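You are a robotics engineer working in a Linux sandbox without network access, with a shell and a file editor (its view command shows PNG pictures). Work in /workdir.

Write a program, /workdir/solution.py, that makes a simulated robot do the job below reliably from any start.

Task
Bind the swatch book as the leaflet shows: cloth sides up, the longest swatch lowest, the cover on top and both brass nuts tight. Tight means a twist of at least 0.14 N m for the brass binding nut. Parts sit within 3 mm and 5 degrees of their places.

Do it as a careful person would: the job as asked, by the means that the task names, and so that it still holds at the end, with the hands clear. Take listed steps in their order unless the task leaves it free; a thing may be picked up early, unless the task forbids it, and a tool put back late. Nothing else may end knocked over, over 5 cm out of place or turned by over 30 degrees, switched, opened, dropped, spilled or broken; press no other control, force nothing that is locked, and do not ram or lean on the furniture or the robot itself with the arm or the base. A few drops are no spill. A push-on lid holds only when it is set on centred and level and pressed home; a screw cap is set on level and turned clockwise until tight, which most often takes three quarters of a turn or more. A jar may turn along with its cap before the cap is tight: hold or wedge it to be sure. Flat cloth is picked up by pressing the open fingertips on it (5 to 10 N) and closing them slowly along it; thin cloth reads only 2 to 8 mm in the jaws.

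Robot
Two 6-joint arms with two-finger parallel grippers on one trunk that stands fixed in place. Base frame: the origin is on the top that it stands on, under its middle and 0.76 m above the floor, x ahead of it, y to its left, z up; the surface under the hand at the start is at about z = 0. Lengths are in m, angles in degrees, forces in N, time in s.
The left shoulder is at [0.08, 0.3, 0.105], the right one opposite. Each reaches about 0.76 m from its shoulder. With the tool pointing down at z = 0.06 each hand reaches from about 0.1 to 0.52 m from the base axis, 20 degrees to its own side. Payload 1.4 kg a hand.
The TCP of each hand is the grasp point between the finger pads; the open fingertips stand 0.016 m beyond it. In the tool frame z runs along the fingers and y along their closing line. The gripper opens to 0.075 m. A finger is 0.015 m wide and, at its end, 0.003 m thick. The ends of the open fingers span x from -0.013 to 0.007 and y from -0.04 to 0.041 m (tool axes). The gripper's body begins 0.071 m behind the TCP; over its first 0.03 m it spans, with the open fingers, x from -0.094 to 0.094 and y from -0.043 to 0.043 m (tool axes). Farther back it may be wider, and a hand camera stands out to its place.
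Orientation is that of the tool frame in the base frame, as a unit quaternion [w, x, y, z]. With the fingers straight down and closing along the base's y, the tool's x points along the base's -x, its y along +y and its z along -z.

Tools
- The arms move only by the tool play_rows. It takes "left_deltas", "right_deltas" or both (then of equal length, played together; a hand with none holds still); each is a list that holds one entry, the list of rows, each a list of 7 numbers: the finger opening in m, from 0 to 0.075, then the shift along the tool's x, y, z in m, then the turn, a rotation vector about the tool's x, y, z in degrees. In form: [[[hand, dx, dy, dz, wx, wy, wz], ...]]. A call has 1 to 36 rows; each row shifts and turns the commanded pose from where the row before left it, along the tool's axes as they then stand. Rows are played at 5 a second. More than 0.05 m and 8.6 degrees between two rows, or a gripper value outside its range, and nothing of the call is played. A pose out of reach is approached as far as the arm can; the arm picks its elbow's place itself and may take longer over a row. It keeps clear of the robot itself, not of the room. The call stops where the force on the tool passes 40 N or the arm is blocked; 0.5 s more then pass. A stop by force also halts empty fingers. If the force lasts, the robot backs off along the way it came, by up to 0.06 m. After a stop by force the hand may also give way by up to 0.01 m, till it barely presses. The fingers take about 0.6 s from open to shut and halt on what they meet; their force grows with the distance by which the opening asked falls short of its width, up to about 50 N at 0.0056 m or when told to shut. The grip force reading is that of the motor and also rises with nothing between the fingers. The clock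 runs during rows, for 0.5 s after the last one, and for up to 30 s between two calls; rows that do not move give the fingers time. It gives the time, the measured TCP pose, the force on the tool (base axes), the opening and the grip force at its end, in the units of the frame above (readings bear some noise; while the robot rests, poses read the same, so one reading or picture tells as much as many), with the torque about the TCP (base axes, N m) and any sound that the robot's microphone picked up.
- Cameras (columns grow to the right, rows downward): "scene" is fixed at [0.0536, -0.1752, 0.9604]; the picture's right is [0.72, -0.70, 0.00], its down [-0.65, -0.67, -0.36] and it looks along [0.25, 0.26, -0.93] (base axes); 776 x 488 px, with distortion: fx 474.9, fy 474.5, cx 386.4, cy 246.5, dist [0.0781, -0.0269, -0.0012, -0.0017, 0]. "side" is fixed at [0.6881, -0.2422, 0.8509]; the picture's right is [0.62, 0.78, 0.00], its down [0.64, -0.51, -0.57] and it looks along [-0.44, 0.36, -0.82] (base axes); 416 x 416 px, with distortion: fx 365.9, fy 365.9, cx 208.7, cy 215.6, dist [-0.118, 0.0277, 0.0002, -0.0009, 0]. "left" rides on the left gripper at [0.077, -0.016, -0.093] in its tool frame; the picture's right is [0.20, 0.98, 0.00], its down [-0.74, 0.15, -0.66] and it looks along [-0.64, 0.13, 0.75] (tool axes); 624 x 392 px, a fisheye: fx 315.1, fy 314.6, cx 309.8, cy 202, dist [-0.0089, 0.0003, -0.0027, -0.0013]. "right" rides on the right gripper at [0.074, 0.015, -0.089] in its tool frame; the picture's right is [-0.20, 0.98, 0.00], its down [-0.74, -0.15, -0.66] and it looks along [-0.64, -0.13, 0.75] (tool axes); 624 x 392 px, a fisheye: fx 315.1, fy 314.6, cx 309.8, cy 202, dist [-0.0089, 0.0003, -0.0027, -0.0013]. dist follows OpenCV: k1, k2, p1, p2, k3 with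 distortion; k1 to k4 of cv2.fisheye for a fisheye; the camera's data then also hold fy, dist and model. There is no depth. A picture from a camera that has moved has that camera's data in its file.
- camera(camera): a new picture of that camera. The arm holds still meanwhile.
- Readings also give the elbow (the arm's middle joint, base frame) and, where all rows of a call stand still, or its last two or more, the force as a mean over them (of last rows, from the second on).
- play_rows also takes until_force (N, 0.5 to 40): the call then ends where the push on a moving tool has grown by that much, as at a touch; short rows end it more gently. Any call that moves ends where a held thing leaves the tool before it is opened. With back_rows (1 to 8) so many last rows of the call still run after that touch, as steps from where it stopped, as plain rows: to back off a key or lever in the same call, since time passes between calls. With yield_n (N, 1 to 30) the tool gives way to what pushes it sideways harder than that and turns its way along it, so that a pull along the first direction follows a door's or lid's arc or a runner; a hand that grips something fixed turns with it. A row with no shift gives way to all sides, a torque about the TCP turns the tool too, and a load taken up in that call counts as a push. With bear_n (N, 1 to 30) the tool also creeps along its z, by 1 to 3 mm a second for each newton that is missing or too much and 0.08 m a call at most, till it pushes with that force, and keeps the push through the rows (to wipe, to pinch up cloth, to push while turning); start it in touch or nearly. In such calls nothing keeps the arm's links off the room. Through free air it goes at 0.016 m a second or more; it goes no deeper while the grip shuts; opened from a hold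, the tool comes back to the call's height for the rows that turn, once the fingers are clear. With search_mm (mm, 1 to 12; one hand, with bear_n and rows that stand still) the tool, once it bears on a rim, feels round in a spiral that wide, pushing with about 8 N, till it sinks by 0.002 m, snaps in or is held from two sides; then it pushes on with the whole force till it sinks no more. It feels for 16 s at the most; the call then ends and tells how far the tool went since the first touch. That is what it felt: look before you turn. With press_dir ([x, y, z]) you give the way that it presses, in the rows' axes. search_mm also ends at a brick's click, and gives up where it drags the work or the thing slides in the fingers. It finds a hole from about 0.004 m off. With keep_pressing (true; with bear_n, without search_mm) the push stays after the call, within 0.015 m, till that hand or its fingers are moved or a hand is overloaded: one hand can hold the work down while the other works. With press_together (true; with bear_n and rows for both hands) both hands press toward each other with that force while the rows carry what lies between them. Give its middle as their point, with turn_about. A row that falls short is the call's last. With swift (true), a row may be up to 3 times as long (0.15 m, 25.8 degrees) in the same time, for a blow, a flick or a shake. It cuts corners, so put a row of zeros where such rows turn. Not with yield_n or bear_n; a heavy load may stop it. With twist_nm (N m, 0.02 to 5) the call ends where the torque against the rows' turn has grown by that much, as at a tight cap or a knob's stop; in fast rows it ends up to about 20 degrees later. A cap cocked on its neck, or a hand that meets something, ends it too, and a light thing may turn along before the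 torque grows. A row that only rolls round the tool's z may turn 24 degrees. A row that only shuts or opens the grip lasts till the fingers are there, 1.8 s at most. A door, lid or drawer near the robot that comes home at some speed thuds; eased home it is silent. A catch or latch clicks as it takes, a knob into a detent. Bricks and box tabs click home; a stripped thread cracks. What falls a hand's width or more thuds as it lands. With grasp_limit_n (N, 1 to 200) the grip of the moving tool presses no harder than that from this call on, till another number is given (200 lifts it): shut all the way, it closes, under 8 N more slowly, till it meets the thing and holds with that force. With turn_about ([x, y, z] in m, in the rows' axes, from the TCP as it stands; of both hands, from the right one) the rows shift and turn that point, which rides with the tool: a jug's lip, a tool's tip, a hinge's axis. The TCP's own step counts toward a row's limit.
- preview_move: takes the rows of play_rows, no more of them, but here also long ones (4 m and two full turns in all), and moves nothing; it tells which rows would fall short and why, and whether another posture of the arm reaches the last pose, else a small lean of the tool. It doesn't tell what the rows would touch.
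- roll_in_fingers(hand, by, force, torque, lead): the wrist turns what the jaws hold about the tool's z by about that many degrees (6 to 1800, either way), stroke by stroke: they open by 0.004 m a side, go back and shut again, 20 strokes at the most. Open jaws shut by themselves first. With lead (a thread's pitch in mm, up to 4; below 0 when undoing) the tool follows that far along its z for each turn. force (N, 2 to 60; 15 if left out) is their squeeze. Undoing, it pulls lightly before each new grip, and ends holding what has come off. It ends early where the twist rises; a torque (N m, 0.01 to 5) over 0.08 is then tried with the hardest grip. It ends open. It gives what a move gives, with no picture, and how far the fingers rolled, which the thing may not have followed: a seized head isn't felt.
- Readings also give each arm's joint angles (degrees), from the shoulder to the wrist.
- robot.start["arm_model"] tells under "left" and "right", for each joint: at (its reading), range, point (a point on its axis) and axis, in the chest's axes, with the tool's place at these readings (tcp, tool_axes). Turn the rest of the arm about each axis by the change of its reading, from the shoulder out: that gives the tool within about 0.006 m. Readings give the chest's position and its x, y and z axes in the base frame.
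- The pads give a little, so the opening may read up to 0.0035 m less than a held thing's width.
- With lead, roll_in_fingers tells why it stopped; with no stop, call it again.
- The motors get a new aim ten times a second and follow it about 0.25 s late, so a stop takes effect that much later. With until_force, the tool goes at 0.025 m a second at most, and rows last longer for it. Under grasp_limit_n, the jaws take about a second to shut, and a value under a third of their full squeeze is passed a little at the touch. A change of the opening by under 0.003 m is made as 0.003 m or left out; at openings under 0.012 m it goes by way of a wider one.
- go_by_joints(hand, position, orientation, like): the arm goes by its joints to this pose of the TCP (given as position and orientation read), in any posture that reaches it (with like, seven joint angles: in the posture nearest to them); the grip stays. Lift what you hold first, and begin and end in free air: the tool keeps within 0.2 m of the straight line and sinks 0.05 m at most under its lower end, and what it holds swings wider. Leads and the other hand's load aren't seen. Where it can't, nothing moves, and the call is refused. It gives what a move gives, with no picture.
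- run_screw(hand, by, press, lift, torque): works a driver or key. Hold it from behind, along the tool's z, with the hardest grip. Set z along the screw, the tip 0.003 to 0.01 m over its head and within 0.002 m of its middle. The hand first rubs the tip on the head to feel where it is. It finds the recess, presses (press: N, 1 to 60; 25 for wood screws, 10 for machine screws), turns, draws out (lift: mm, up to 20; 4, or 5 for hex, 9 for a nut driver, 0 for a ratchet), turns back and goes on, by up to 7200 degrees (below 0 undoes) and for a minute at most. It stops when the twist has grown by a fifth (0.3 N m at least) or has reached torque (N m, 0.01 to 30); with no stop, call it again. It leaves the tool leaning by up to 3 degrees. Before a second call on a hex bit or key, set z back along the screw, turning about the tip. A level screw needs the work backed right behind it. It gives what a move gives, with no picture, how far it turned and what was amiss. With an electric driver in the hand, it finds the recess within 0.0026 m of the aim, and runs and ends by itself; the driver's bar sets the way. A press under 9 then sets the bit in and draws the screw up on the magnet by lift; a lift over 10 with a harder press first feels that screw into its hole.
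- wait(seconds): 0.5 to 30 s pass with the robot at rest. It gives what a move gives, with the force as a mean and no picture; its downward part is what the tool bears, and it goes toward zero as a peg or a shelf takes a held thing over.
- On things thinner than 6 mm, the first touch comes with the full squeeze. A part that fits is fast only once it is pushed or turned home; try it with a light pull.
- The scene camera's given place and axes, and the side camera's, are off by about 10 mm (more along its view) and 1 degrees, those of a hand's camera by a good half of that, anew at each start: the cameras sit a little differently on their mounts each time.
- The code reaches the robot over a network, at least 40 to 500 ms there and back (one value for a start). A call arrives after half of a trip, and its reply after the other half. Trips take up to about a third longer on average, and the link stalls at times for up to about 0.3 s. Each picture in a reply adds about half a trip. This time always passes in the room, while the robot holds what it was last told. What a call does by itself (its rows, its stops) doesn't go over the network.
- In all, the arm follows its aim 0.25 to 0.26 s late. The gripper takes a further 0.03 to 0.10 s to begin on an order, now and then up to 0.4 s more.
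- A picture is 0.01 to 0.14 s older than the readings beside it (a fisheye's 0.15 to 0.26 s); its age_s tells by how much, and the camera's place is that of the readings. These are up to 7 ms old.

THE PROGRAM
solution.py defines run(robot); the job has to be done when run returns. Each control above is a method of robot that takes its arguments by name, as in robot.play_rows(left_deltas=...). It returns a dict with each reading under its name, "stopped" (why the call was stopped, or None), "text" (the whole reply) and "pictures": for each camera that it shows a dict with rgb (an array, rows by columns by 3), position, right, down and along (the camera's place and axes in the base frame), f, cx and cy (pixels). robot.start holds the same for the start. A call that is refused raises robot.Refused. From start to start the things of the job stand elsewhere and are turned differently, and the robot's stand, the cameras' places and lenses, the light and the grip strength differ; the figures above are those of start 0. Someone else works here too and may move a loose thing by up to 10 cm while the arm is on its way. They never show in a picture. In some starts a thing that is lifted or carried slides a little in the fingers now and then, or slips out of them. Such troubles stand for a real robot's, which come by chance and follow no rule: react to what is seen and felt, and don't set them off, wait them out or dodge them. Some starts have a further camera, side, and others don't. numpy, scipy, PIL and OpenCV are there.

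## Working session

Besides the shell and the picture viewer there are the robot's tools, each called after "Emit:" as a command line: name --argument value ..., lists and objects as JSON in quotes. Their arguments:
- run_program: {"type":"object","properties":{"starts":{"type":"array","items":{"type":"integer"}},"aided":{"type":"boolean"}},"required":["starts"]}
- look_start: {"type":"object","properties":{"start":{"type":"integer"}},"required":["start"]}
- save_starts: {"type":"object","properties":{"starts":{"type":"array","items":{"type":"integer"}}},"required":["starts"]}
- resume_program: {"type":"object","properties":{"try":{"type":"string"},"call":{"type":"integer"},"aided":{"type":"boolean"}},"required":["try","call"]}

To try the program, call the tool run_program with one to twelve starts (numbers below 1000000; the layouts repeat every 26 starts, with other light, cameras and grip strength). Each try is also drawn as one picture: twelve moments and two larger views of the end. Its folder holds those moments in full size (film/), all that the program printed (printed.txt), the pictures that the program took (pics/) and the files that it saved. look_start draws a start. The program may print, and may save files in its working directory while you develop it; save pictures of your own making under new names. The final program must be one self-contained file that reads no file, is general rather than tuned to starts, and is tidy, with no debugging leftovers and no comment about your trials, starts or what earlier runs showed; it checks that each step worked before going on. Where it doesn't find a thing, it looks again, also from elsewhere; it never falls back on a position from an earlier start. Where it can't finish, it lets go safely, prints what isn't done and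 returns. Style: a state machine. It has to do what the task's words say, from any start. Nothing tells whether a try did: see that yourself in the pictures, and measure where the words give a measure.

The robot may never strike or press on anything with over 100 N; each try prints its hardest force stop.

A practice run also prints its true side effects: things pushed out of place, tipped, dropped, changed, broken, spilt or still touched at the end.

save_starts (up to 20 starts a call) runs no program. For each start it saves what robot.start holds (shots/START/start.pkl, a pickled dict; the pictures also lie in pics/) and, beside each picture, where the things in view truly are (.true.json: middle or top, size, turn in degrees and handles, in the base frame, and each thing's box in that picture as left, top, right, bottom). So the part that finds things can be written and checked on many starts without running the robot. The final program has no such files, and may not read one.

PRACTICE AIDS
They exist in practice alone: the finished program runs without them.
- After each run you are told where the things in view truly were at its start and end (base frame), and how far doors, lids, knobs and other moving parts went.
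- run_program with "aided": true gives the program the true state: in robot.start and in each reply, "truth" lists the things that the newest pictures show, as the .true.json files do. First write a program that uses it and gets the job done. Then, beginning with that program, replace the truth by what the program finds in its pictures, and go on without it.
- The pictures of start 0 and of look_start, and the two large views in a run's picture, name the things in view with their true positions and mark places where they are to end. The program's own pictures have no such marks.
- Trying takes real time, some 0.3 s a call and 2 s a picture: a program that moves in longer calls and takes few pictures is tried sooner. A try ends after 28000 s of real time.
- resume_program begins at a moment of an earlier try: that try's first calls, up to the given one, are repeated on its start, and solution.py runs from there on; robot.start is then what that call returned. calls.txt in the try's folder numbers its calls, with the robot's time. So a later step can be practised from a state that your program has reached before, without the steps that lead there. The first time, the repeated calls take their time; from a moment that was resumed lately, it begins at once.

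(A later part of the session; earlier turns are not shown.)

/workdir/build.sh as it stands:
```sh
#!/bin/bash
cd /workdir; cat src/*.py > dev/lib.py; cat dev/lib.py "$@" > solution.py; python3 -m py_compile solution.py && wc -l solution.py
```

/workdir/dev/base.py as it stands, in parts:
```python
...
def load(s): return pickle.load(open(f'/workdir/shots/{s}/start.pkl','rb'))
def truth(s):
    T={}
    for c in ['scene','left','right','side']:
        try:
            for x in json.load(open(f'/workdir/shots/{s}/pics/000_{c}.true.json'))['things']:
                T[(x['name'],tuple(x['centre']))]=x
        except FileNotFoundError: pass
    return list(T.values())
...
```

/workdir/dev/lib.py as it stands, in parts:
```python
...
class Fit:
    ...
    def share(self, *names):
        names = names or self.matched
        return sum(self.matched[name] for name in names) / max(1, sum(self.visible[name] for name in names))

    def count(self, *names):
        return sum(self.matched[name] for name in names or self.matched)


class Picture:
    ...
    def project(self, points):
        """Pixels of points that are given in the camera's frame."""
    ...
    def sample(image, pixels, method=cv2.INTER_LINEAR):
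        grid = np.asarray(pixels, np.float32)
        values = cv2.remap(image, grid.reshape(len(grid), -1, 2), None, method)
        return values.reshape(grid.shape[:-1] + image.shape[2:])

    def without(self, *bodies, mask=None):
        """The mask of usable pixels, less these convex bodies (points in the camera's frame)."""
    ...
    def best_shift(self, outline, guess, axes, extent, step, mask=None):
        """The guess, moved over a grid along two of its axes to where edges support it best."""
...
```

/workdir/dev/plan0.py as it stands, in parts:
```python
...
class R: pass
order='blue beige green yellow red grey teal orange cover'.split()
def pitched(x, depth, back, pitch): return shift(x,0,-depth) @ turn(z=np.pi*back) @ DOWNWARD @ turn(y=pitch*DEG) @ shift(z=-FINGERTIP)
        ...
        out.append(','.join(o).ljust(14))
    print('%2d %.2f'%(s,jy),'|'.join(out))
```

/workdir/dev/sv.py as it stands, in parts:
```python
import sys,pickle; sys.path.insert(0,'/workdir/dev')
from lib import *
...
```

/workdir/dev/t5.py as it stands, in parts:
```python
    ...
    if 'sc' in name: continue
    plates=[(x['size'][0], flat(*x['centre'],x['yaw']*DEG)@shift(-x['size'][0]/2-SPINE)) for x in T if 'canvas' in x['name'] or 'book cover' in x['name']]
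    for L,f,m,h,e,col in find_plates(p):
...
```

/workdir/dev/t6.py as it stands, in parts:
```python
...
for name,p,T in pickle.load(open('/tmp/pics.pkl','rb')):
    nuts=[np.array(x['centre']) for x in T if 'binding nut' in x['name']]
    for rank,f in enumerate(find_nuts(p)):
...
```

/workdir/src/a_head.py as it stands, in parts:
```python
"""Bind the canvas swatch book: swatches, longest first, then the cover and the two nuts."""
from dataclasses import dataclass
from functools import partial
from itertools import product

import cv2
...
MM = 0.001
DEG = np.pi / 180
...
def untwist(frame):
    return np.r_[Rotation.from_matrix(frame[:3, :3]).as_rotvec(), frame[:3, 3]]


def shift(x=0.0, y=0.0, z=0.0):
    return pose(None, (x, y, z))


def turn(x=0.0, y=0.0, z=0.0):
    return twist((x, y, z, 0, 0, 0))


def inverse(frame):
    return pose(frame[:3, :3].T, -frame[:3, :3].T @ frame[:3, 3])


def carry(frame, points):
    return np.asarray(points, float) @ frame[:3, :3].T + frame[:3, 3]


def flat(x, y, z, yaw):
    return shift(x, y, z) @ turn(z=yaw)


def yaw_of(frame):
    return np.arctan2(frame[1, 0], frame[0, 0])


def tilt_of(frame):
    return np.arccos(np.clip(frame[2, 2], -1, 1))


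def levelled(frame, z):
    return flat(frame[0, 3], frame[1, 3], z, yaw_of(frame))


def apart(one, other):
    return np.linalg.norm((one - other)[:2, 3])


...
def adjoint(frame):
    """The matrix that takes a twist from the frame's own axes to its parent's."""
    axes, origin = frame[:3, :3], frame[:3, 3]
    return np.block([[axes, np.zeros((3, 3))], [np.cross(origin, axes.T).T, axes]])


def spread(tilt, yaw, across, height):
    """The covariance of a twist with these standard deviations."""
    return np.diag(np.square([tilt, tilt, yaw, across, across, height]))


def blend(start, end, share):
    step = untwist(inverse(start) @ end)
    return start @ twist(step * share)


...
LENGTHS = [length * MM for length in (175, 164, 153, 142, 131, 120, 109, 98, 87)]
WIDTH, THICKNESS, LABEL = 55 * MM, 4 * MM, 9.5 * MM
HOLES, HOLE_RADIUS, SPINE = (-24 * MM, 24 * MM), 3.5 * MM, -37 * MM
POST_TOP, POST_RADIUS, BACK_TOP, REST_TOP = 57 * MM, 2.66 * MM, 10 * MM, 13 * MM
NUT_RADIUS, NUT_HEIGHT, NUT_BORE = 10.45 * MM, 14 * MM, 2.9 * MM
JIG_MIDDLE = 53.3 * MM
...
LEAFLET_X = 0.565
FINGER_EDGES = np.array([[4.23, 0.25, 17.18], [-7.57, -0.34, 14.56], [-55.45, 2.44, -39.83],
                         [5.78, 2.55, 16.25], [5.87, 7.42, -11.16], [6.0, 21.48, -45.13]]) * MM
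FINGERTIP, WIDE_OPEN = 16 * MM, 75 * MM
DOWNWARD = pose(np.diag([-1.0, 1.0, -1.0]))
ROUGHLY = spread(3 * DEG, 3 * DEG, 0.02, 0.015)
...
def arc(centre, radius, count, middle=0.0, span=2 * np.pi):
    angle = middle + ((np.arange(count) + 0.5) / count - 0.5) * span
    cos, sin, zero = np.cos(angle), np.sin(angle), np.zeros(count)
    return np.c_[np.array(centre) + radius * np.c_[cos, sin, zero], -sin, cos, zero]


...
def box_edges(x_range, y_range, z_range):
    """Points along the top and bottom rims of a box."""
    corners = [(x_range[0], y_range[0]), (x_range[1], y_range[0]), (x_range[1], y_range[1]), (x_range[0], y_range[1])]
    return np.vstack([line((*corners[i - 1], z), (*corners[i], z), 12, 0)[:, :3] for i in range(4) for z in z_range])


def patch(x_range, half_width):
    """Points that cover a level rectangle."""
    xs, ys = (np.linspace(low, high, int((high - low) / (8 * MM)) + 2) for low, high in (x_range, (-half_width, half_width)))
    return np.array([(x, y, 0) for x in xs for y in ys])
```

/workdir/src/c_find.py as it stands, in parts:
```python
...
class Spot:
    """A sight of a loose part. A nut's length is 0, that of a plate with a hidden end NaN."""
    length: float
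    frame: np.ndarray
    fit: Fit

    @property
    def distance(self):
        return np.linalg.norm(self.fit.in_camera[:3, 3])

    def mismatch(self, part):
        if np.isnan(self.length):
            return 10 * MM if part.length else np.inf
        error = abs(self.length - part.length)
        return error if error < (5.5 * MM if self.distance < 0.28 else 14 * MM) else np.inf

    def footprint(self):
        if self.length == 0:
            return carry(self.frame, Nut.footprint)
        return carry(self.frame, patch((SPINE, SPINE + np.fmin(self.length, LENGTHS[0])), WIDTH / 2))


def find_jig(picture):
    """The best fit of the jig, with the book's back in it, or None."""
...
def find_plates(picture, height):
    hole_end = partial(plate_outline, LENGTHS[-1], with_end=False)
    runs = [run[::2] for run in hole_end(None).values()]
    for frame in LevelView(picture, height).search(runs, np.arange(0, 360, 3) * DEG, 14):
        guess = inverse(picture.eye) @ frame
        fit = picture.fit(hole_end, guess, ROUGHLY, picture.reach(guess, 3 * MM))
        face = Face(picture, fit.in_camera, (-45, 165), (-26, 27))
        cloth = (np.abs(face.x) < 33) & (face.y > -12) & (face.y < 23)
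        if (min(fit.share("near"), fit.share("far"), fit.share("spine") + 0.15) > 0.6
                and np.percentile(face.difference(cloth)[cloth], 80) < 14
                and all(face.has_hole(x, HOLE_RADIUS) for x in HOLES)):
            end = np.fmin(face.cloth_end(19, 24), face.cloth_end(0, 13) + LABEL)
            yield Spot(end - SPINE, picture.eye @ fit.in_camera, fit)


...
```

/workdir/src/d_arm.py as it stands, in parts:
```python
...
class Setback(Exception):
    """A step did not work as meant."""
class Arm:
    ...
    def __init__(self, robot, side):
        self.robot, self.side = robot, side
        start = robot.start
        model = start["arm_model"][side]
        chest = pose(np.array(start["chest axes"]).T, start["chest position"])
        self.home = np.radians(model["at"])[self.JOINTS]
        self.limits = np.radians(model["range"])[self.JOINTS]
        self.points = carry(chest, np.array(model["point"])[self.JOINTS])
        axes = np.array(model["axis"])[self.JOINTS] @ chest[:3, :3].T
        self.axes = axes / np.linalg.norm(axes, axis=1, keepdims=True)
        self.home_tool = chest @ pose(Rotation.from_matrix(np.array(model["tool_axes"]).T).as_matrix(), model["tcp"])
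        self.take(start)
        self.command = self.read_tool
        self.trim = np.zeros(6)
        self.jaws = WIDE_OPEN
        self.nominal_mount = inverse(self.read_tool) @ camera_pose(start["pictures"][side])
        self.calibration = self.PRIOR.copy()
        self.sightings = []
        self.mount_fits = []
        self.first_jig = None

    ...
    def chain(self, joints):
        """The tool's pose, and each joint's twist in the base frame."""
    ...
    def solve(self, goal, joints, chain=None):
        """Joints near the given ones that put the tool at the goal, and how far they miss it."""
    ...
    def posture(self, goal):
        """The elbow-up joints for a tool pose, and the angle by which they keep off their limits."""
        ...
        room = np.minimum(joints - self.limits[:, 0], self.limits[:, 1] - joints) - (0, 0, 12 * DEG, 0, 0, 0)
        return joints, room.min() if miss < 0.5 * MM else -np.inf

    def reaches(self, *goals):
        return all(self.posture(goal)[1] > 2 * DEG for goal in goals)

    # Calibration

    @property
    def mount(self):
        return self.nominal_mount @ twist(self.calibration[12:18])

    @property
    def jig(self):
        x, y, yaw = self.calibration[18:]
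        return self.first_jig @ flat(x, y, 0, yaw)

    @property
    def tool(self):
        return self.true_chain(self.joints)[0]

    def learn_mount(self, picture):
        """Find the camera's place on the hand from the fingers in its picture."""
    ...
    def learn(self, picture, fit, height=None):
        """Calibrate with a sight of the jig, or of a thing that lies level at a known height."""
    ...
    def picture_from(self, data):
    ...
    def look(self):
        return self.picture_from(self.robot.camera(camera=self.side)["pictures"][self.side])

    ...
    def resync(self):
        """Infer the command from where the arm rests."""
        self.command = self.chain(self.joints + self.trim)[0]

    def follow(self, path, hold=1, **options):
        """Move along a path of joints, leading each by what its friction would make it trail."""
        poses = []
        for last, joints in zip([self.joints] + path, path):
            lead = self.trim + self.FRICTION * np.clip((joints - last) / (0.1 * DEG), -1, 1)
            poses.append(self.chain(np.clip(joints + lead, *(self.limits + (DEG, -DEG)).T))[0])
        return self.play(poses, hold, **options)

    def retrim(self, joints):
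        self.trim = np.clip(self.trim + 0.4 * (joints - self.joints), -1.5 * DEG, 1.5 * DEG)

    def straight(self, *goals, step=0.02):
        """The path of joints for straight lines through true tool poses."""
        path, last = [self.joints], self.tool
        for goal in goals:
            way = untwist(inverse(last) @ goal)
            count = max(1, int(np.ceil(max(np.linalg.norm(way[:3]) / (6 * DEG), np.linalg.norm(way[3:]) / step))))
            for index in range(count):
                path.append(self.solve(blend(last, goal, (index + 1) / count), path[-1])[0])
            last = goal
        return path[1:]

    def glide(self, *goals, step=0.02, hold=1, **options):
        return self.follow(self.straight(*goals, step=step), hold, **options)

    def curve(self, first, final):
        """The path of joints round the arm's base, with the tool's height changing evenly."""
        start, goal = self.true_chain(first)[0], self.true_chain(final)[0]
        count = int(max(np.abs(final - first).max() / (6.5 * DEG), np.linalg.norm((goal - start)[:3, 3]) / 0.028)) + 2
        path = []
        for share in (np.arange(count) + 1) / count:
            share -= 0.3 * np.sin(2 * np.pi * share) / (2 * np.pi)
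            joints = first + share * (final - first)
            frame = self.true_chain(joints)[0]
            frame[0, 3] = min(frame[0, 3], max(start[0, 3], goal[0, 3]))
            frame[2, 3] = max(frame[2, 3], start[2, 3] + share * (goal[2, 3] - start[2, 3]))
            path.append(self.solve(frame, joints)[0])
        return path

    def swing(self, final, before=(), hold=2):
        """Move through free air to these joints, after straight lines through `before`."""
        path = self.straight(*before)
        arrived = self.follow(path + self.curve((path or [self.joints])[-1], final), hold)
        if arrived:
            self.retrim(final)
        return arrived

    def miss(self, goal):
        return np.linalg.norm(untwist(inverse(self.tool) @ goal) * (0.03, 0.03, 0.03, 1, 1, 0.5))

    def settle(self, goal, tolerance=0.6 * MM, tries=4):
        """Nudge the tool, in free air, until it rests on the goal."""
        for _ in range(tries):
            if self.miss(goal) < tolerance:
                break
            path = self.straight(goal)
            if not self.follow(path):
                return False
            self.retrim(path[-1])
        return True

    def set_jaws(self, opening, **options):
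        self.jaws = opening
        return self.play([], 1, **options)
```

```bash
cd /workdir && python3 - <<'EOF'
s=open('src/d_arm.py').read()
s=s.replace("min(frame[0, 3], max(start[0, 3], goal[0, 3]))","min(frame[0, 3], max(start[0, 3], goal[0, 3], LEAFLET_X - 0.12))")
s=s.replace('''    def straight(self, *goals, step=0.02):''','''    def straight(self, *goals, step=0.02, angle=8.01 * DEG):''').replace("np.linalg.norm(way[:3]) / (6 * DEG)","np.linalg.norm(way[:3]) / angle")
s=s.replace('''    def glide(self, *goals, step=0.02, hold=1, **options):
        return self.follow(self.straight(*goals, step=step), hold, **options)
''','''    def glide(self, *goals, step=0.02, hold=1):
        if not self.follow(self.straight(*goals, step=step), hold):
            raise Setback(f"the {self.side} arm was stopped: {self.reply['stopped']}")
''')
old=s[s.index("    def swing("):s.index("    def miss(")]
new='''    def swing(self, final):
        """Move through free air to these joints, rising first if the hand is low."""
        path = self.straight(self.raised()) if self.tool[2, 3] < TRAVEL - 0.015 else []
        if not self.follow(path + self.curve((path or [self.joints])[-1], final), 2):
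            raise Setback(f"the {self.side} arm was stopped on its way: {self.reply['stopped']}")
        self.retrim(final)

    def swing_to(self, goal):
        self.swing(self.posture(goal)[0])

    def raised(self):
        return shift(z=max(0.0, TRAVEL - self.tool[2, 3])) @ self.tool

'''
s=s.replace(old,new)
s=s.replace('''            path = self.straight(goal)
            if not self.follow(path):
                return False
            self.retrim(path[-1])
        return True
''','''            self.glide(goal)
            self.retrim(self.solve(goal, self.joints)[0])
''')
open('src/d_arm.py','w').write(s)
s=open('src/a_head.py').read()
s=s.replace("FINGERTIP, WIDE_OPEN = 16 * MM, 75 * MM","FINGERTIP, WIDE_OPEN, TRAVEL = 16 * MM, 75 * MM, 100 * MM")
s=s.replace("NUT_RADIUS, NUT_HEIGHT, NUT_BORE = 10.45 * MM, 14 * MM, 2.9 * MM","NUT_RADIUS, NUT_HEIGHT, NUT_BORE, THREAD_PITCH = 10.45 * MM, 14 * MM, 2.9 * MM, 1 * MM")
open('src/a_head.py','w').write(s)
EOF
cat > src/e_parts.py <<'EOF'
# --------------------------------------------------------------------------------------------
# The parts, and how the hand takes them. A grip is the tool's pose in the part's frame.
# --------------------------------------------------------------------------------------------

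def stack_top(layers):
    return BACK_TOP + layers * THICKNESS


def fingertip_height(tool):
    return carry(tool, FINGER_EDGES[:2])[:, 2].min()


def clearance(points, obstacles):
    return obstacles.query(points[:, :2])[0].min()


class Plate:
    """A swatch or the cover; `layer` counts up from the book's back."""
    width, height, gap, squeeze = WIDTH, THICKNESS, WIDE_OPEN, 25
    levels = (THICKNESS, REST_TOP + THICKNESS)
    posts, bores = (0, 1), HOLES
    find = staticmethod(find_plates)

    def __init__(self, layer):
        self.length = LENGTHS[layer]
        self.name = "the cover" if self.length == LENGTHS[-1] else f"the swatch of {self.length / MM:.0f} mm"
        self.middle = SPINE + self.length / 2
        self.seat = shift(z=stack_top(layer + 1))
        self.outline = partial(plate_outline, self.length)
        self.body = box_edges((SPINE, SPINE + self.length), (-WIDTH / 2, WIDTH / 2), (-THICKNESS, 0))
        self.footprint = patch((SPINE, SPINE + self.length), WIDTH / 2 + 12 * MM)

    def grips(self, frame, obstacles):
        """Across the middle, from either end, the upright ones first."""
        depth = min(THICKNESS + 3 * MM, (frame @ shift(self.middle))[2, 3] + 0.5 * MM)
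        return [(frame, flat(self.middle, 0, -depth, yaw) @ DOWNWARD @ turn(y=pitch * DEG) @ shift(z=-FINGERTIP))
                for pitch in (0, -8, 8, -15, 15, -21, 21) for yaw in (0, np.pi)]

    def shows(self, fit):
        return fit.share("near", "far") > 0.7 and fit.share() > 0.7 and fit.count() > 50


class Nut:
    """A binding nut, for the post with this index."""
    length, width, height, gap, squeeze = 0.0, 2 * NUT_RADIUS, NUT_HEIGHT, 40 * MM, 30
    levels, middle, bores = (NUT_HEIGHT,), 0.0, (0.0,)
    find, outline = staticmethod(find_nuts), staticmethod(nut_outline)
    body = np.vstack([arc((0, 0, z), NUT_RADIUS, 16)[:, :3] for z in (-NUT_HEIGHT, 0)])
    footprint = patch((-NUT_RADIUS, NUT_RADIUS), NUT_RADIUS)
    grip = shift(z=FINGERTIP - 10.5 * MM) @ DOWNWARD

    def __init__(self, post):
        self.name = ("the first nut", "the second nut")[post]
        self.posts = (post,)
        self.seat = shift(HOLES[post], 0, stack_top(len(LENGTHS)) + NUT_HEIGHT)

    def grips(self, frame, obstacles):
        """From all sides, first those that keep the fingers off other things and the hand off the leaflet."""
        fingers = np.array([(x, y, 0) for x in (-8 * MM, 4 * MM, 16 * MM) for y in (-25 * MM, 25 * MM)])

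        def cost(turned):
            front = turned[0, 3] + np.abs(turned[0, :2]) @ (0.094, 0.043)
            return (max(0.0, front - LEAFLET_X) - 3 * min(clearance(carry(turned, fingers), obstacles), 15 * MM)
                    + 2 * MM * abs(turned[0, 0]))

        frames = [flat(*frame[:3, 3], yaw) for yaw in np.arange(0, 360, 15) * DEG]
        return [(turned, self.grip) for turned in sorted(frames, key=cost)]

    def shows(self, fit):
        return fit.share("rim") > 0.7 and fit.share("bore") > 0.4 and fit.count() > 25


def view_of(part, frame, grip):
    """The tool's pose, drawn back from a grip, at which its camera sees the whole part."""
    back = np.sign(grip[0, 0]) * max(0.0, part.length / 2 - 0.04)
    return frame @ shift(back) @ grip @ shift(z=-0.07)


def sweep(arm, axis, held):
    """The yaws, clockwise, through which this arm can turn a nut on an axis without letting go."""
    middle = np.arctan2(*(axis[:2, 3] - arm.points[0, :2])[::-1])
    yaws = middle + np.arange(104, -105, -8) * DEG
    good = np.r_[0, [arm.reaches(flat(*axis[:3, 3], yaw) @ inverse(held)) for yaw in yaws], 0]
    first, last = max(np.flatnonzero(np.diff(good)).reshape(-1, 2), key=np.ptp, default=(0, 0))
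    return yaws[first:last]


@dataclass
class Plan:
    """How to take a part; `stopover` is where to set it down for another grip, if that is needed."""
    arm: Arm
    frame: np.ndarray
    grip: np.ndarray
    stopover: np.ndarray = None


EOF
cat > src/f_binder.py <<'EOF'
# --------------------------------------------------------------------------------------------
# The job, as a state machine: each state does one step, checks it and returns the next state
# --------------------------------------------------------------------------------------------

PARKED = np.radians((0, -20, 95, 85, 90, 0))
VIEWPOINTS = [(side, np.radians(joints)) for side, joints in (
    ("left", (68, 8, 67, 85, 90, -25)), ("left", (55, -10, 85, 85, 90, -40)), ("left", (20, -20, 95, 85, 90, -70)),
    ("left", (-12, -20, 95, 85, 90, -100)), ("left", (-40, -15, 90, 85, 90, -110)), ("left", (-5, -20, 95, 85, 90, -10)),
    ("left", (15, -20, 95, 85, 90, 90)), ("right", (-55, -10, 85, 85, 90, 40)), ("right", (-25, -20, 95, 85, 90, -90)),
    ("right", (-10, -20, 95, 85, 90, 80)))]
NUDGES = np.array([(0, 0), (0, 0), (1.5, 0), (-1.5, 0), (0, 1.5), (0, -1.5)]) * MM
MOST_SETBACKS = 8


class Binder:
    def __init__(self, robot):
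        self.robot = robot
        self.arms = {side: Arm(robot, side) for side in ("left", "right")}
        self.arm = self.arms["left"]
        self.todo = [Plate(layer) for layer in range(len(LENGTHS))] + [Nut(post) for post in (0, 1)]
        self.done = []
        self.spots, self.rests = [], []
        self.back = np.eye(4)
        self.plan = self.held = None
        self.surveys = self.setbacks = 0
        self.at_book = False

    def run(self):
        state = self.prepare
        while state:
            try:
                state = state()
            except (Setback, self.robot.Refused) as trouble:
                print(f"Setback with {self.part.name}: {trouble}")
                self.setbacks += 1
                state = self.recover if self.setbacks <= MOST_SETBACKS else self.give_up

    @property
    def part(self):
        return self.todo[0]

    @property
    def layers(self):
        return min(len(self.done), len(LENGTHS))

    def book(self, arm=None):
        return (arm or self.arm).jig @ self.back

    # Looking

    def use(self, arm):
        """Make this the working arm, with the other one out of the way."""
        for other in self.arms.values():
            if other is not arm:
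                self.park(other)
        self.arm = arm

    @staticmethod
    def park(arm):
        if np.abs(arm.joints - PARKED).max() > 5 * DEG:
            arm.swing(PARKED)

    def pictures_all_round(self):
        for side, joints in VIEWPOINTS:
            self.use(self.arms[side])
            self.arm.swing(joints)
            yield self.arm.look()
        self.park(self.arm)
        for camera in {"scene", "side"} & set(self.robot.start["pictures"]):
            yield Picture(self.robot.camera(camera=camera)["pictures"][camera])

    def is_bound(self, spot, eye):
        """Whether a sight is that of the book itself."""
        if spot.length == 0:
            places = [self.book() @ part.seat for part in self.done[len(LENGTHS):]]
        elif abs(np.sin(yaw_of(spot.frame) - yaw_of(self.book()))) < 0.2:
            places = [self.book() @ shift(x, 0, stack_top(self.layers)) for x in np.arange(-0.03, 0.13, 0.01)]
        else:
            places = []
        ray = (spot.frame - eye)[:3, 3] / spot.distance
        return any(np.linalg.norm(np.cross(ray, (place - eye)[:3, 3])) < 8 * MM + 0.025 * spot.distance
                   and (spot.distance > 0.28 or spot.frame[2, 3] < place[2, 3] + 20 * MM) for place in places)

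    def notice(self, picture, finders, height=0.012):
        """Note the loose parts in a picture; nearer sights overrule farther ones."""
        seen = []
        for spot in (spot for find in finders for spot in find(picture, height)):
            if spot.frame[0, 3] > LEAFLET_X or self.is_bound(spot, picture.eye):
                continue
            same = [old for old in self.spots if (old.length == 0) == (spot.length == 0)
                    and apart(old.frame, spot.frame) < 0.015 + 0.04 * max(old.distance, spot.distance)]
            if not any(old in seen or (np.isnan(old.length), old.distance) < (np.isnan(spot.length), spot.distance)
                       for old in same):
                self.spots = [old for old in self.spots if old not in same] + [spot]
                seen.append(spot)
        return seen

    def forget(self, frame):
        self.spots = [spot for spot in self.spots
                      if apart(spot.frame, frame) > 0.03 or spot.mismatch(self.part) == np.inf]

    def see_book(self, picture):
        """Calibrate on the jig, and measure the posts: the book's back has some play in it."""
        arm, camera = self.arm, inverse(picture.eye)
        hiding = [] if self.held is None else [carry(inverse(arm.mount) @ self.held, self.part.body)]
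        bound = [carry(camera @ self.book() @ part.seat, part.body) for part in self.done]
        fit = picture.fit(jig_outline, camera @ arm.jig, spread(DEG, DEG, 4 * MM, 3 * MM), 6, picture.without(*hiding, *bound))
        if fit.share() > 0.65 and fit.count() > 30:
            arm.learn(picture, fit)
        free = [post for post in (0, 1) if post >= len(self.done) - len(LENGTHS)]
        outline, mask = partial(posts_outline, stack_top(self.layers), free), picture.without(*hiding)
        guess = inverse(picture.eye) @ self.book()
        start = picture.best_shift(outline, guess, np.eye(3)[:2], 4 * MM, 0.5 * MM, mask)
        doubt = spread(0.1 * DEG, DEG, 2 * MM, 0.2 * MM)
        fit = max((picture.fit(outline, guess, doubt, 3, mask, frame) for frame in (guess, start)), key=lambda fit: fit.score)
        if fit.share() > 0.65 and fit.count() > 14:
            seen = inverse(arm.jig) @ picture.eye @ fit.in_camera @ shift(z=POST_TOP)
            self.back = levelled(seen, 0)
        return fit

    def see_held(self):
        """Measure how the part lies in the fingers; it may have slid or swung between the pads."""
        arm, part = self.arm, self.part
        picture = arm.look()
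        guess, pads = inverse(arm.mount) @ self.held, inverse(self.held) @ shift(z=10 * MM)
        lever = adjoint(pads)
        doubt = lever @ np.diag(np.square([2 * DEG, 20 * DEG, 1.5 * DEG, 15 * MM, 1.5 * MM, 15 * MM])) @ lever.T
        starts = [guess] + [picture.best_shift(part.outline, guess @ pads @ turn(y=swing * DEG) @ inverse(pads),
                                               pads[:3, [0, 2]].T, 12 * MM, MM) for swing in (0, -7, 7, -15, 15, -25, 25)]
        fit = max((picture.fit(part.outline, guess, doubt, 4, start=start) for start in starts), key=lambda fit: fit.score)
        if not (self.is_holding() and part.shows(fit)):
            raise Setback("it is not in the fingers as it should be")
        self.held = arm.mount @ fit.in_camera
        return picture

    def is_holding(self):
        return self.arm.jaws == 0 and abs(self.arm.opening - self.part.width) < 5 * MM

    # Planning

    def obstacles(self, apart_from):
        """What is known to stand on the bench, save the part at this frame."""
        points = [carry(self.arm.jig @ shift(JIG_MIDDLE), patch((-0.125, 0.125), 0.043))] + self.rests
        points += [spot.footprint() for spot in self.spots if apart(spot.frame, apart_from) > 10 * MM]
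        points += [arm.points[0] + patch((-0.06, 0.04), 0.1) for arm in self.arms.values()]
        return cKDTree(np.vstack(points)[:, :2])

    def entry(self, arm, held):
        """Where the part is when it just touches the tips of its posts; None if the arm cannot work there."""
        part = self.part
        seat = self.book(arm) @ part.seat
        entry = levelled(seat, POST_TOP + part.height)
        if isinstance(part, Nut):
            yaws = sweep(arm, entry, held)
            if len(yaws) < 10:
                return None
            seat, entry = (flat(*frame[:3, 3], yaws[0]) for frame in (seat, entry))
        tools = [frame @ inverse(held) for frame in (seat, shift(z=0.03) @ entry)]
        return entry if tilt_of(tools[0] @ DOWNWARD) < 28 * DEG and arm.reaches(*tools) else None

    def pickups(self, frame, arms, obstacles):
        part = self.part
        for turned, grip in part.grips(frame, obstacles):
            for arm in arms:
                if arm.reaches(turned @ grip, view_of(part, turned, grip), shift(z=0.07) @ turned @ grip):
                    yield Plan(arm, turned, grip)

    def direct_plan(self, frame, arms, obstacles):
        return next((plan for plan in self.pickups(frame, arms, obstacles)
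                     if self.entry(plan.arm, inverse(plan.grip)) is not None), None)

    def stopover(self, arm, held, obstacles):
        """A free place on the bench where this arm can set the part down and from where it can be bound."""
        part, jig = self.part, arm.jig
        yaws = [yaw_of(jig)] if isinstance(part, Plate) else np.arange(0, 360, 45) * DEG
        places = [flat(x, y, part.height, yaw) @ shift(-part.middle)
                  for x, y, yaw in product(np.arange(0.15, 0.47, 0.015), np.arange(-0.1, 0.4, 0.02), yaws)]
        rooms = [min(clearance(carry(place, part.footprint), obstacles), 35 * MM) for place in places]
        for index in np.argsort([0.05 * apart(place, jig) - room for place, room in zip(places, rooms)]):
            tool = places[index] @ inverse(held)
            if (rooms[index] > 10 * MM and arm.reaches(tool, shift(z=0.08) @ tool)
                    and self.direct_plan(places[index], self.arms.values(), obstacles)):
                return places[index]
        return None

    def plan_for(self, frame, *choices):
        """A direct plan, from the first choice of arms that has one, or else one with a stopover."""
        obstacles = self.obstacles(frame)
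        for arms in choices:
            if plan := self.direct_plan(frame, arms, obstacles):
                return plan
        for plan in islice(self.pickups(frame, choices[-1], obstacles), 6):
            plan.stopover = self.stopover(plan.arm, inverse(plan.grip), obstacles)
            if plan.stopover is not None:
                return plan
        self.forget(frame)
        raise Setback("no arm can take it from where it lies")

    # States: getting ready

    def prepare(self):
        for arm in self.arms.values():
            if not arm.learn_mount(arm.picture_from(self.robot.start["pictures"][arm.side])):
                self.park(arm)
                arm.learn_mount(arm.look())
        return self.locate_jig

    def locate_jig(self):
        for picture in chain([Picture(self.robot.start["pictures"]["scene"])], self.pictures_all_round()):
            if fit := find_jig(picture):
                for arm in self.arms.values():
                    arm.first_jig = levelled(picture.eye @ fit.in_camera, 0)
                self.calibrate_on_jig(self.arms["left"])
                return self.survey
        raise Setback("the jig is not to be seen")

    def calibrate_on_jig(self, arm):
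        self.use(arm)
        views = [(x, y, yaw + back) for back in (0, 180) for x, y, yaw in ((0, 0, 0), (0.01, 0.03, 35), (0.01, -0.03, -30))]
        for x, y, yaw in views:
            view = arm.jig @ flat(x + 0.1 * (abs(yaw) > 90), y, 0.11, yaw * DEG) @ DOWNWARD
            if arm.jig_sights < 3 and arm.reaches(view):
                arm.swing_to(view)
                picture = arm.look()
                if fit := find_jig(picture):
                    arm.learn(picture, fit)
        if not arm.jig_sights:
            raise Setback("the jig is not where it seemed to be")

    def survey(self):
        self.spots = []
        self.surveys += 1
        for picture in self.pictures_all_round():
            self.notice(picture, (find_plates, find_nuts))
            lengths = np.array([spot.length for spot in self.spots])
            if self.surveys == 1 and np.sum(lengths > 0) >= len(LENGTHS) and np.sum(lengths == 0) >= 2:
                break
        if all(spot.mismatch(self.part) == np.inf for spot in self.spots):
            raise Setback("it is not to be seen")
        return self.choose

    # States: fetching a part

    def choose(self):
        if not self.todo:
            return self.finish
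        spot = min(self.spots, key=lambda spot: spot.mismatch(self.part) + 0.01 * spot.distance, default=None)
        if spot is None or spot.mismatch(self.part) == np.inf:
            return self.survey
        self.plan = self.plan_for(spot.frame if spot.distance < 0.28 else levelled(spot.frame, self.part.levels[-1]),
                                  self.arms.values())
        return self.approach

    def approach(self):
        """Look at the part from close by: it may be another one, or have been moved."""
        part, plan, arm = self.part, self.plan, self.plan.arm
        if plan.stopover is None and not arm.jig_sights:
            self.calibrate_on_jig(arm)
        self.use(arm)
        arm.jaws = part.gap
        arm.swing_to(view_of(part, plan.frame, plan.grip))
        picture = arm.look()
        self.forget(plan.frame)
        seen = self.notice(picture, [part.find], max(0.012, plan.frame[2, 3] - 0.004))
        spot = min((spot for spot in seen if spot.mismatch(part) < 6 * MM), key=lambda spot: apart(spot.frame, plan.frame), default=None)
        if spot is None:
            raise Setback("it is not where it was seen")
        if apart(spot.frame, plan.frame) > 0.04:
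            return self.choose
        spot.frame = self.measure(picture, spot.frame, ROUGHLY)
        self.plan = self.plan_for(spot.frame, [arm], self.arms.values())
        nearby = np.linalg.norm(untwist(inverse(self.plan.grip) @ inverse(self.plan.frame) @ arm.tool)[:3]) < 35 * DEG
        return self.grasp if self.plan.arm is arm and nearby else self.approach

    def measure(self, picture, frame, doubt):
        """The part's pose from a near picture; one that lies level also calibrates the arm."""
        part, guess = self.part, inverse(picture.eye) @ frame
        starts = guess, picture.best_shift(part.outline, guess, np.eye(3)[:2], 8 * MM, MM)
        fit = max((picture.fit(part.outline, guess, doubt, 5, start=start) for start in starts), key=lambda fit: fit.score)
        if not part.shows(fit):
            raise Setback("it is no longer under the hand")
        frame = picture.eye @ fit.in_camera
        level = min(part.levels, key=lambda level: abs(level - frame[2, 3]))
        if abs(level - frame[2, 3]) < 7 * MM and tilt_of(frame) < 6 * DEG:
            self.arm.learn(picture, fit, level)
            frame = picture.eye @ fit.in_camera
            if abs(level - frame[2, 3]) < 3 * MM and tilt_of(frame) < 3 * DEG:
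                frame = levelled(frame, (level + frame[2, 3]) / 2)
        return frame

    def grasp(self):
        arm, part, plan = self.arm, self.part, self.plan
        arm.glide(shift(z=0.035) @ plan.frame @ plan.grip, shift(z=0.018) @ plan.frame @ plan.grip, hold=2)
        frame = self.measure(arm.look(), plan.frame, spread(DEG, DEG, 4 * MM, 2 * MM))
        arm.glide(shift(z=0.012) @ frame @ plan.grip, frame @ plan.grip, step=4 * MM)
        self.forget(frame)
        arm.set_jaws(0.0, grasp_limit_n=part.squeeze)
        if not self.is_holding():
            raise Setback("the fingers did not close on it")
        self.held = inverse(arm.tool) @ frame
        if isinstance(part, Plate) and frame[2, 3] > REST_TOP:
            self.rests.append(carry(frame @ shift(part.middle), patch((-0.04, 0.04), 0.042)))
        arm.glide(shift(z=0.01) @ arm.tool, arm.raised(), step=0.015)
        return self.line_up if plan.stopover is None else self.set_down

    def set_down(self):
        """Put the part on a free place of the bench, to be taken anew."""
        arm, part = self.arm, self.part
        self.see_held()
        place = self.stopover(arm, self.held, self.obstacles(shift(-1)))
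        if place is None:
            raise Setback("there is no free place for it")
        arm.swing_to(shift(z=0.075) @ place @ inverse(self.held))
        self.see_held()
        self.lower_and_let_go(place, 0.0)
        arm.glide(arm.raised())
        self.notice(arm.look(), [part.find])
        if all(spot.mismatch(part) > 6 * MM or apart(spot.frame, place) > 0.03 for spot in self.spots):
            self.spots.append(Spot(part.length, place, 0.2))
        return self.choose

    def lower_and_let_go(self, place, floor):
        """Lower the part onto its place, or as near as the fingertips allow above this height."""
        arm = self.arm
        tool = place @ inverse(self.held)
        tool = shift(z=max(0.0, floor - fingertip_height(tool))) @ tool
        arm.glide(blend(tool, arm.tool, 0.25), step=6 * MM, hold=0)
        arm.glide(tool, step=3 * MM)
        arm.set_jaws(self.part.width + 12 * MM)
        self.held = None

    # States: binding it

    def line_up(self):
        """Carry the part to beside its posts, where the camera sees past it, and measure both."""
        arm, part = self.arm, self.part
        picture = self.see_held()
        entry = self.entry(arm, self.held)
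        if entry is None:
            return self.set_down
        mask = picture.without(carry(inverse(arm.mount) @ self.held, part.body))
        posts = np.array([(HOLES[post] + x, y, z) for post in part.posts for x, y in ((-5 * MM, 0), (5 * MM, 0), (0, -5 * MM), (0, 5 * MM))
                          for z in (POST_TOP - 10 * MM, POST_TOP)])

        def worth(offset):
            pixels = picture.project(carry(inverse(beside(offset) @ arm.mount) @ self.book(), posts))
            return picture.sample(mask, pixels, cv2.INTER_NEAREST).mean() - 4 * np.hypot(*offset)

        def beside(offset):
            return entry @ shift(*offset, 14 * MM) @ inverse(self.held)

        offsets = sorted(product((-0.03, -0.015, 0, 0.015, 0.03), np.arange(-0.06, 0.061, 0.01)), key=worth, reverse=True)
        view = beside(next(offset for offset in offsets if arm.reaches(beside(offset), shift(z=0.015) @ beside(offset))))
        arm.swing_to(shift(z=0.015) @ view)
        self.at_book = True
        arm.glide(view, step=8 * MM, hold=2)
        self.see_book(self.see_held())
        return self.thread

    def thread(self):
        """Lower the part over the tips of its posts, and see that they have entered it."""
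        arm, part = self.arm, self.part
        for nudge in NUDGES:
            entry = self.entry(arm, self.held)
            if entry is None:
                return self.set_down

            def above(height):
                return entry @ shift(*nudge, height) @ inverse(self.held)

            arm.glide(above(10 * MM), above(4 * MM), step=8 * MM)
            self.see_held()
            arm.settle(above(3 * MM))
            arm.glide(above(-5.5 * MM), step=1.5 * MM, hold=2)
            self.see_held()
            bores = carry(arm.tool @ self.held, [(x, 0, -part.height) for x in part.bores])
            if bores[:, 2].max() < POST_TOP - 2.5 * MM:
                return self.lay_down if isinstance(part, Plate) else self.screw_down
            arm.glide(shift(z=12 * MM) @ arm.tool, step=4 * MM)
        raise Setback("it does not go onto the posts")

    def lay_down(self):
        self.lower_and_let_go(self.book() @ self.part.seat, stack_top(self.layers) + 0.5 * MM)
        return self.inspect

    def inspect(self):
        """See whether the plate lies flat in its place."""
        arm, part = self.arm, self.part
        arm.jaws = WIDE_OPEN
        view = view_of(part, self.book() @ part.seat, self.plan.grip)
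        arm.glide(shift(z=max(0.0, view[2, 3] - arm.tool[2, 3])) @ arm.tool, view, hold=2)
        picture = arm.look()
        guess = inverse(picture.eye) @ self.book() @ part.seat
        fit = max((picture.fit(part.outline, guess, spread(5 * DEG, 2 * DEG, 2 * MM, 20 * MM), 5, start=guess @ shift(z=height))
                   for height in np.arange(0, POST_TOP - part.seat[2, 3], 5 * MM)), key=lambda fit: fit.score)
        error = carry(inverse(guess) @ fit.in_camera, part.body) - part.body
        self.at_book = False
        if not part.shows(fit) or np.abs(error[:, :2]).max() > 7 * MM or error[:, 2].mean() < -2.5 * MM:
            self.notice(picture, [find_plates], stack_top(self.layers) + 5 * MM)
            raise Setback("it is not on the posts")
        if error[:, 2].max() > 3 * MM:
            raise Setback("it hangs on the posts")
        self.tick_off()
        self.see_book(picture)
        return self.choose

    def tick_off(self):
        self.done.append(self.todo.pop(0))
        self.setbacks = 0

    def screw_down(self):
        return self.give_up

    # States: ending

    def recover(self):
        arm = self.arm
        if self.held is not None and self.is_holding():
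            arm.glide(arm.raised(), step=8 * MM)
            return self.set_down
        self.held = None
        arm.set_jaws(self.part.gap)
        arm.resync()
        arm.glide(arm.raised(), step=8 * MM)
        if not self.arms["left"].jig_sights:
            return self.locate_jig
        return self.inspect if self.at_book and isinstance(self.part, Plate) else self.choose

    def give_up(self):
        print("Not done:", ", ".join(part.name for part in self.todo))

    def finish(self):
        self.use(None)


def run(robot):
    Binder(robot).run()
EOF
python3 - <<'EOF'
s=open('/workdir/src/a_head.py').read()
s=s.replace("from itertools import product\n","from itertools import chain, islice, product\n")
open('/workdir/src/a_head.py','w').write(s)
s=open('/workdir/src/c_find.py').read()
s=s.replace('''    fit: Fit

    @property
    def distance(self):
        return np.linalg.norm(self.fit.in_camera[:3, 3])
''','''    distance: float
''').replace("picture.eye @ fit.in_camera, fit)","picture.eye @ fit.in_camera, np.linalg.norm(fit.in_camera[:3, 3]))")
open('/workdir/src/c_find.py','w').write(s)
s=open('/workdir/src/d_arm.py').read()
s=s.replace('''    @property
    def tool(self):''','''    @property
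    def jig_sights(self):
        return sum(sighting[-1] is None for sighting in self.sightings)

    @property
    def tool(self):''')
open('/workdir/src/d_arm.py','w').write(s)
EOF
./build.sh; cat > dev/plan1.py <<'EOF'
import sys,pickle,time; sys.path.insert(0,'/workdir/dev')
from lib import *
from base import load, truth
class R: Refused=KeyError
order='blue beige green yellow red grey teal orange cover'.split()
for s in range(26):
    T=truth(s); r=R(); r.start=load(s); B=Binder(r); t0=time.time()
    rest=[x['centre'][1] for x in T if 'beige' in x['name'] or 'green' in x['name']]
    f=find_jig(p:=Picture(r.start['pictures']['scene'])); jy=(p.eye@f.in_camera)[1,3]-JIG_MIDDLE
    jy={25:.01,11:.11}.get(s, .19 if s in (17,18,23) else .06 if jy<.1 else .16)
    for a in B.arms.values(): a.first_jig=flat(.28,jy+JIG_MIDDLE,0,-90*DEG)
    S=[]
    for n in order:
        x=[x for x in T if (n+' canvas' in x['name'] or n=='cover' and 'book cover' in x['name'])]
        S.append(Spot(x[0]['size'][0],flat(*x[0]['centre'][:2],.017,x[0]['yaw']*DEG)@shift(-x[0]['size'][0]/2-SPINE),.2) if x else None)
    S+=[Spot(0.0,flat(*x['centre'][:2],.014,0),.2) for x in T if 'binding nut' in x['name']]
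    B.spots=[x for x in S if x]; out=[]
    for sp in S:
        if sp:
            try:
                pl=B.plan_for(sp.frame,B.arms.values()); g=pl.grip
                if sp.length: o=pl.arm.side[0]+'SR'[int(g[0,0]>0)]+f"{np.degrees(np.arcsin(-g[2,0])):.0f}".replace('-0','0'); B.rests.append(carry(sp.frame@shift(B.part.middle),patch((-.04,.04),.042)))
                else: o=pl.arm.side[0]+f"{np.degrees(yaw_of(pl.frame)):.0f}/{len(sweep(pl.arm,B.book(pl.arm)@B.part.seat,inverse(g)))}"
                if pl.stopover is not None: o+=f">{pl.stopover[0,3]:.2f},{pl.stopover[1,3]:.2f}"
            except Setback as e: o='X'
            B.spots=[x for x in B.spots if x is not sp]
        else: o='?'
        out.append(o.ljust(6)); B.tick_off()
    print('%2d %.2f'%(s,jy),'|'.join(out),f"{time.time()-t0:.1f}s")
EOF
python3 dev/plan1.py
```

```text
1293 solution.py
 0 0.06 rR8   |lR0>0.16,0.31|lS0   |rR8   |lS-8  |rR8   |rR8   |lS0   |lS8   |l-15/27|l-150/27 2.4s
 1 0.16 lS15  |lR0   |lS0   |lS8   |lS0   |lS21  |lS8   |lS0   |lS0   |l90/27|l45/27 1.8s
 2 0.16 lS15  |lR0   |lS0   |lS8   |lS0   |rR0>0.15,0.12|lS8   |lS0   |lS0   |X     |l90/27 3.3s
 3 0.16 lS15  |lR0   |lR0   |lS8   |lR0   |rR8>0.15,0.12|lS8   |lR0   |lS0   |l90/27|l90/27 3.0s
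 4 0.06 rR8   |lS0   |lS0   |lS8   |lS0   |rR8   |rR8   |lS0   |lS0   |l90/27|X      2.3s
 5 0.06 rR8   |lS0   |lS0   |rR8   |lS0   |rR8   |rR8   |lS0   |lS0   |l-135/27|l90/27 1.8s
 6 0.06 rR8   |lS0   |lS0   |rR8   |lS0   |rR8   |rR8   |lS0   |lS8   |l-90/27|l90/27 2.0s
 7 0.16 lS15  |lR0   |lR0   |lS8   |lR0   |lS21  |lS8   |lR0   |lS0   |l-90/27|l-90/27 2.2s
 8 0.06 rR8   |lS-8  |lS0   |rR8   |lS0   |rR8   |rR8   |lS0   |lS0   |X     |l-90/27 2.6s
 9 0.06 rR8   |lS0   |lS0   |rR8   |lS0   |rR8   |rR8   |lS0   |lS0   |X     |l90/27 2.4s
10 0.16 lS8   |lR0   |lS0   |lS8   |lS0   |lS15  |lS8   |lS0   |lS0   |l90/27|l-15/27 1.8s
11 0.11 rR15  |lS0   |lS0   |lS8   |lS0   |rR15  |lS15  |lS0   |lS0   |l-45/27|l90/27 1.9s
12 0.06 rR8   |lS0   |lS0   |rR8   |lS0   |rR8   |rR8   |lS0   |lS15  |l90/27|l-90/27 2.1s
13 0.06 rR8   |lS0   |lS0   |rR8   |lS0   |rR8   |rR8   |lS0   |lS8   |l180/27|l-90/27 3.6s
14 0.16 lS8   |lS0   |lS0   |lS15  |lS0   |lS15  |lS8   |lS0   |lS0   |l30/27|l90/27 2.0s
15 0.16 rR21  |lR0   |lS0   |lS8   |lR0   |rR8>0.40,0.02|lS15  |lS0   |lS0   |l-120/27|l90/27 2.6s
16 0.16 lS15  |lR0   |lS0   |lS0   |lS0   |rR0>0.15,0.12|lS8   |lS0   |lS0   |l90/27|l90/27 2.1s
17 0.19 lS15  |lR0   |lS0   |lS8   |lR0   |lS21  |lS8   |lS0   |lS0   |l-90/27|l-90/27 2.3s
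18 0.19 lS15  |lR0   |lS0   |lS0   |lS0   |rR0>0.15,0.12|lS0   |lS0   |lS0   |l90/27|r-90/0>0.18,0.14 5.5s
19 0.16 lS15  |lS0   |lS0   |lS8   |lS0   |lS21  |lS8   |lS0   |lS0   |l90/27|l-75/27 2.0s
20 0.06 rR8   |lS0   |lS0   |rR8   |lS0   |rR8   |rR8   |lS0   |lS8   |l-150/27|X      2.7s
21 0.06 rR8   |lS0   |lS0   |rR8   |lS0   |rR8   |rR8   |lS0   |lS8   |l45/27|l-90/27 2.0s
22 0.06 rR8   |lS0   |lS0   |rR8   |lS0   |rR8   |rR8   |lS0   |lS15  |l-90/27|l90/27 2.2s
23 0.19 lS8   |lR0   |lS0   |lS8   |lS0   |lS15  |lS8   |lS0   |lS0   |l90/27|l-90/27 1.9s
24 0.16 lS15  |lS0   |lS0   |lS8   |lS0   |lS21  |lS8   |lS0   |lS0   |r-75/0>0.18,0.14|l-90/27 4.4s
25 0.01 rR0   |lS0   |lS0   |rR0   |lS0   |rR0   |rR0   |lS0   |rR8   |l90/27|l30/27 1.7s
```

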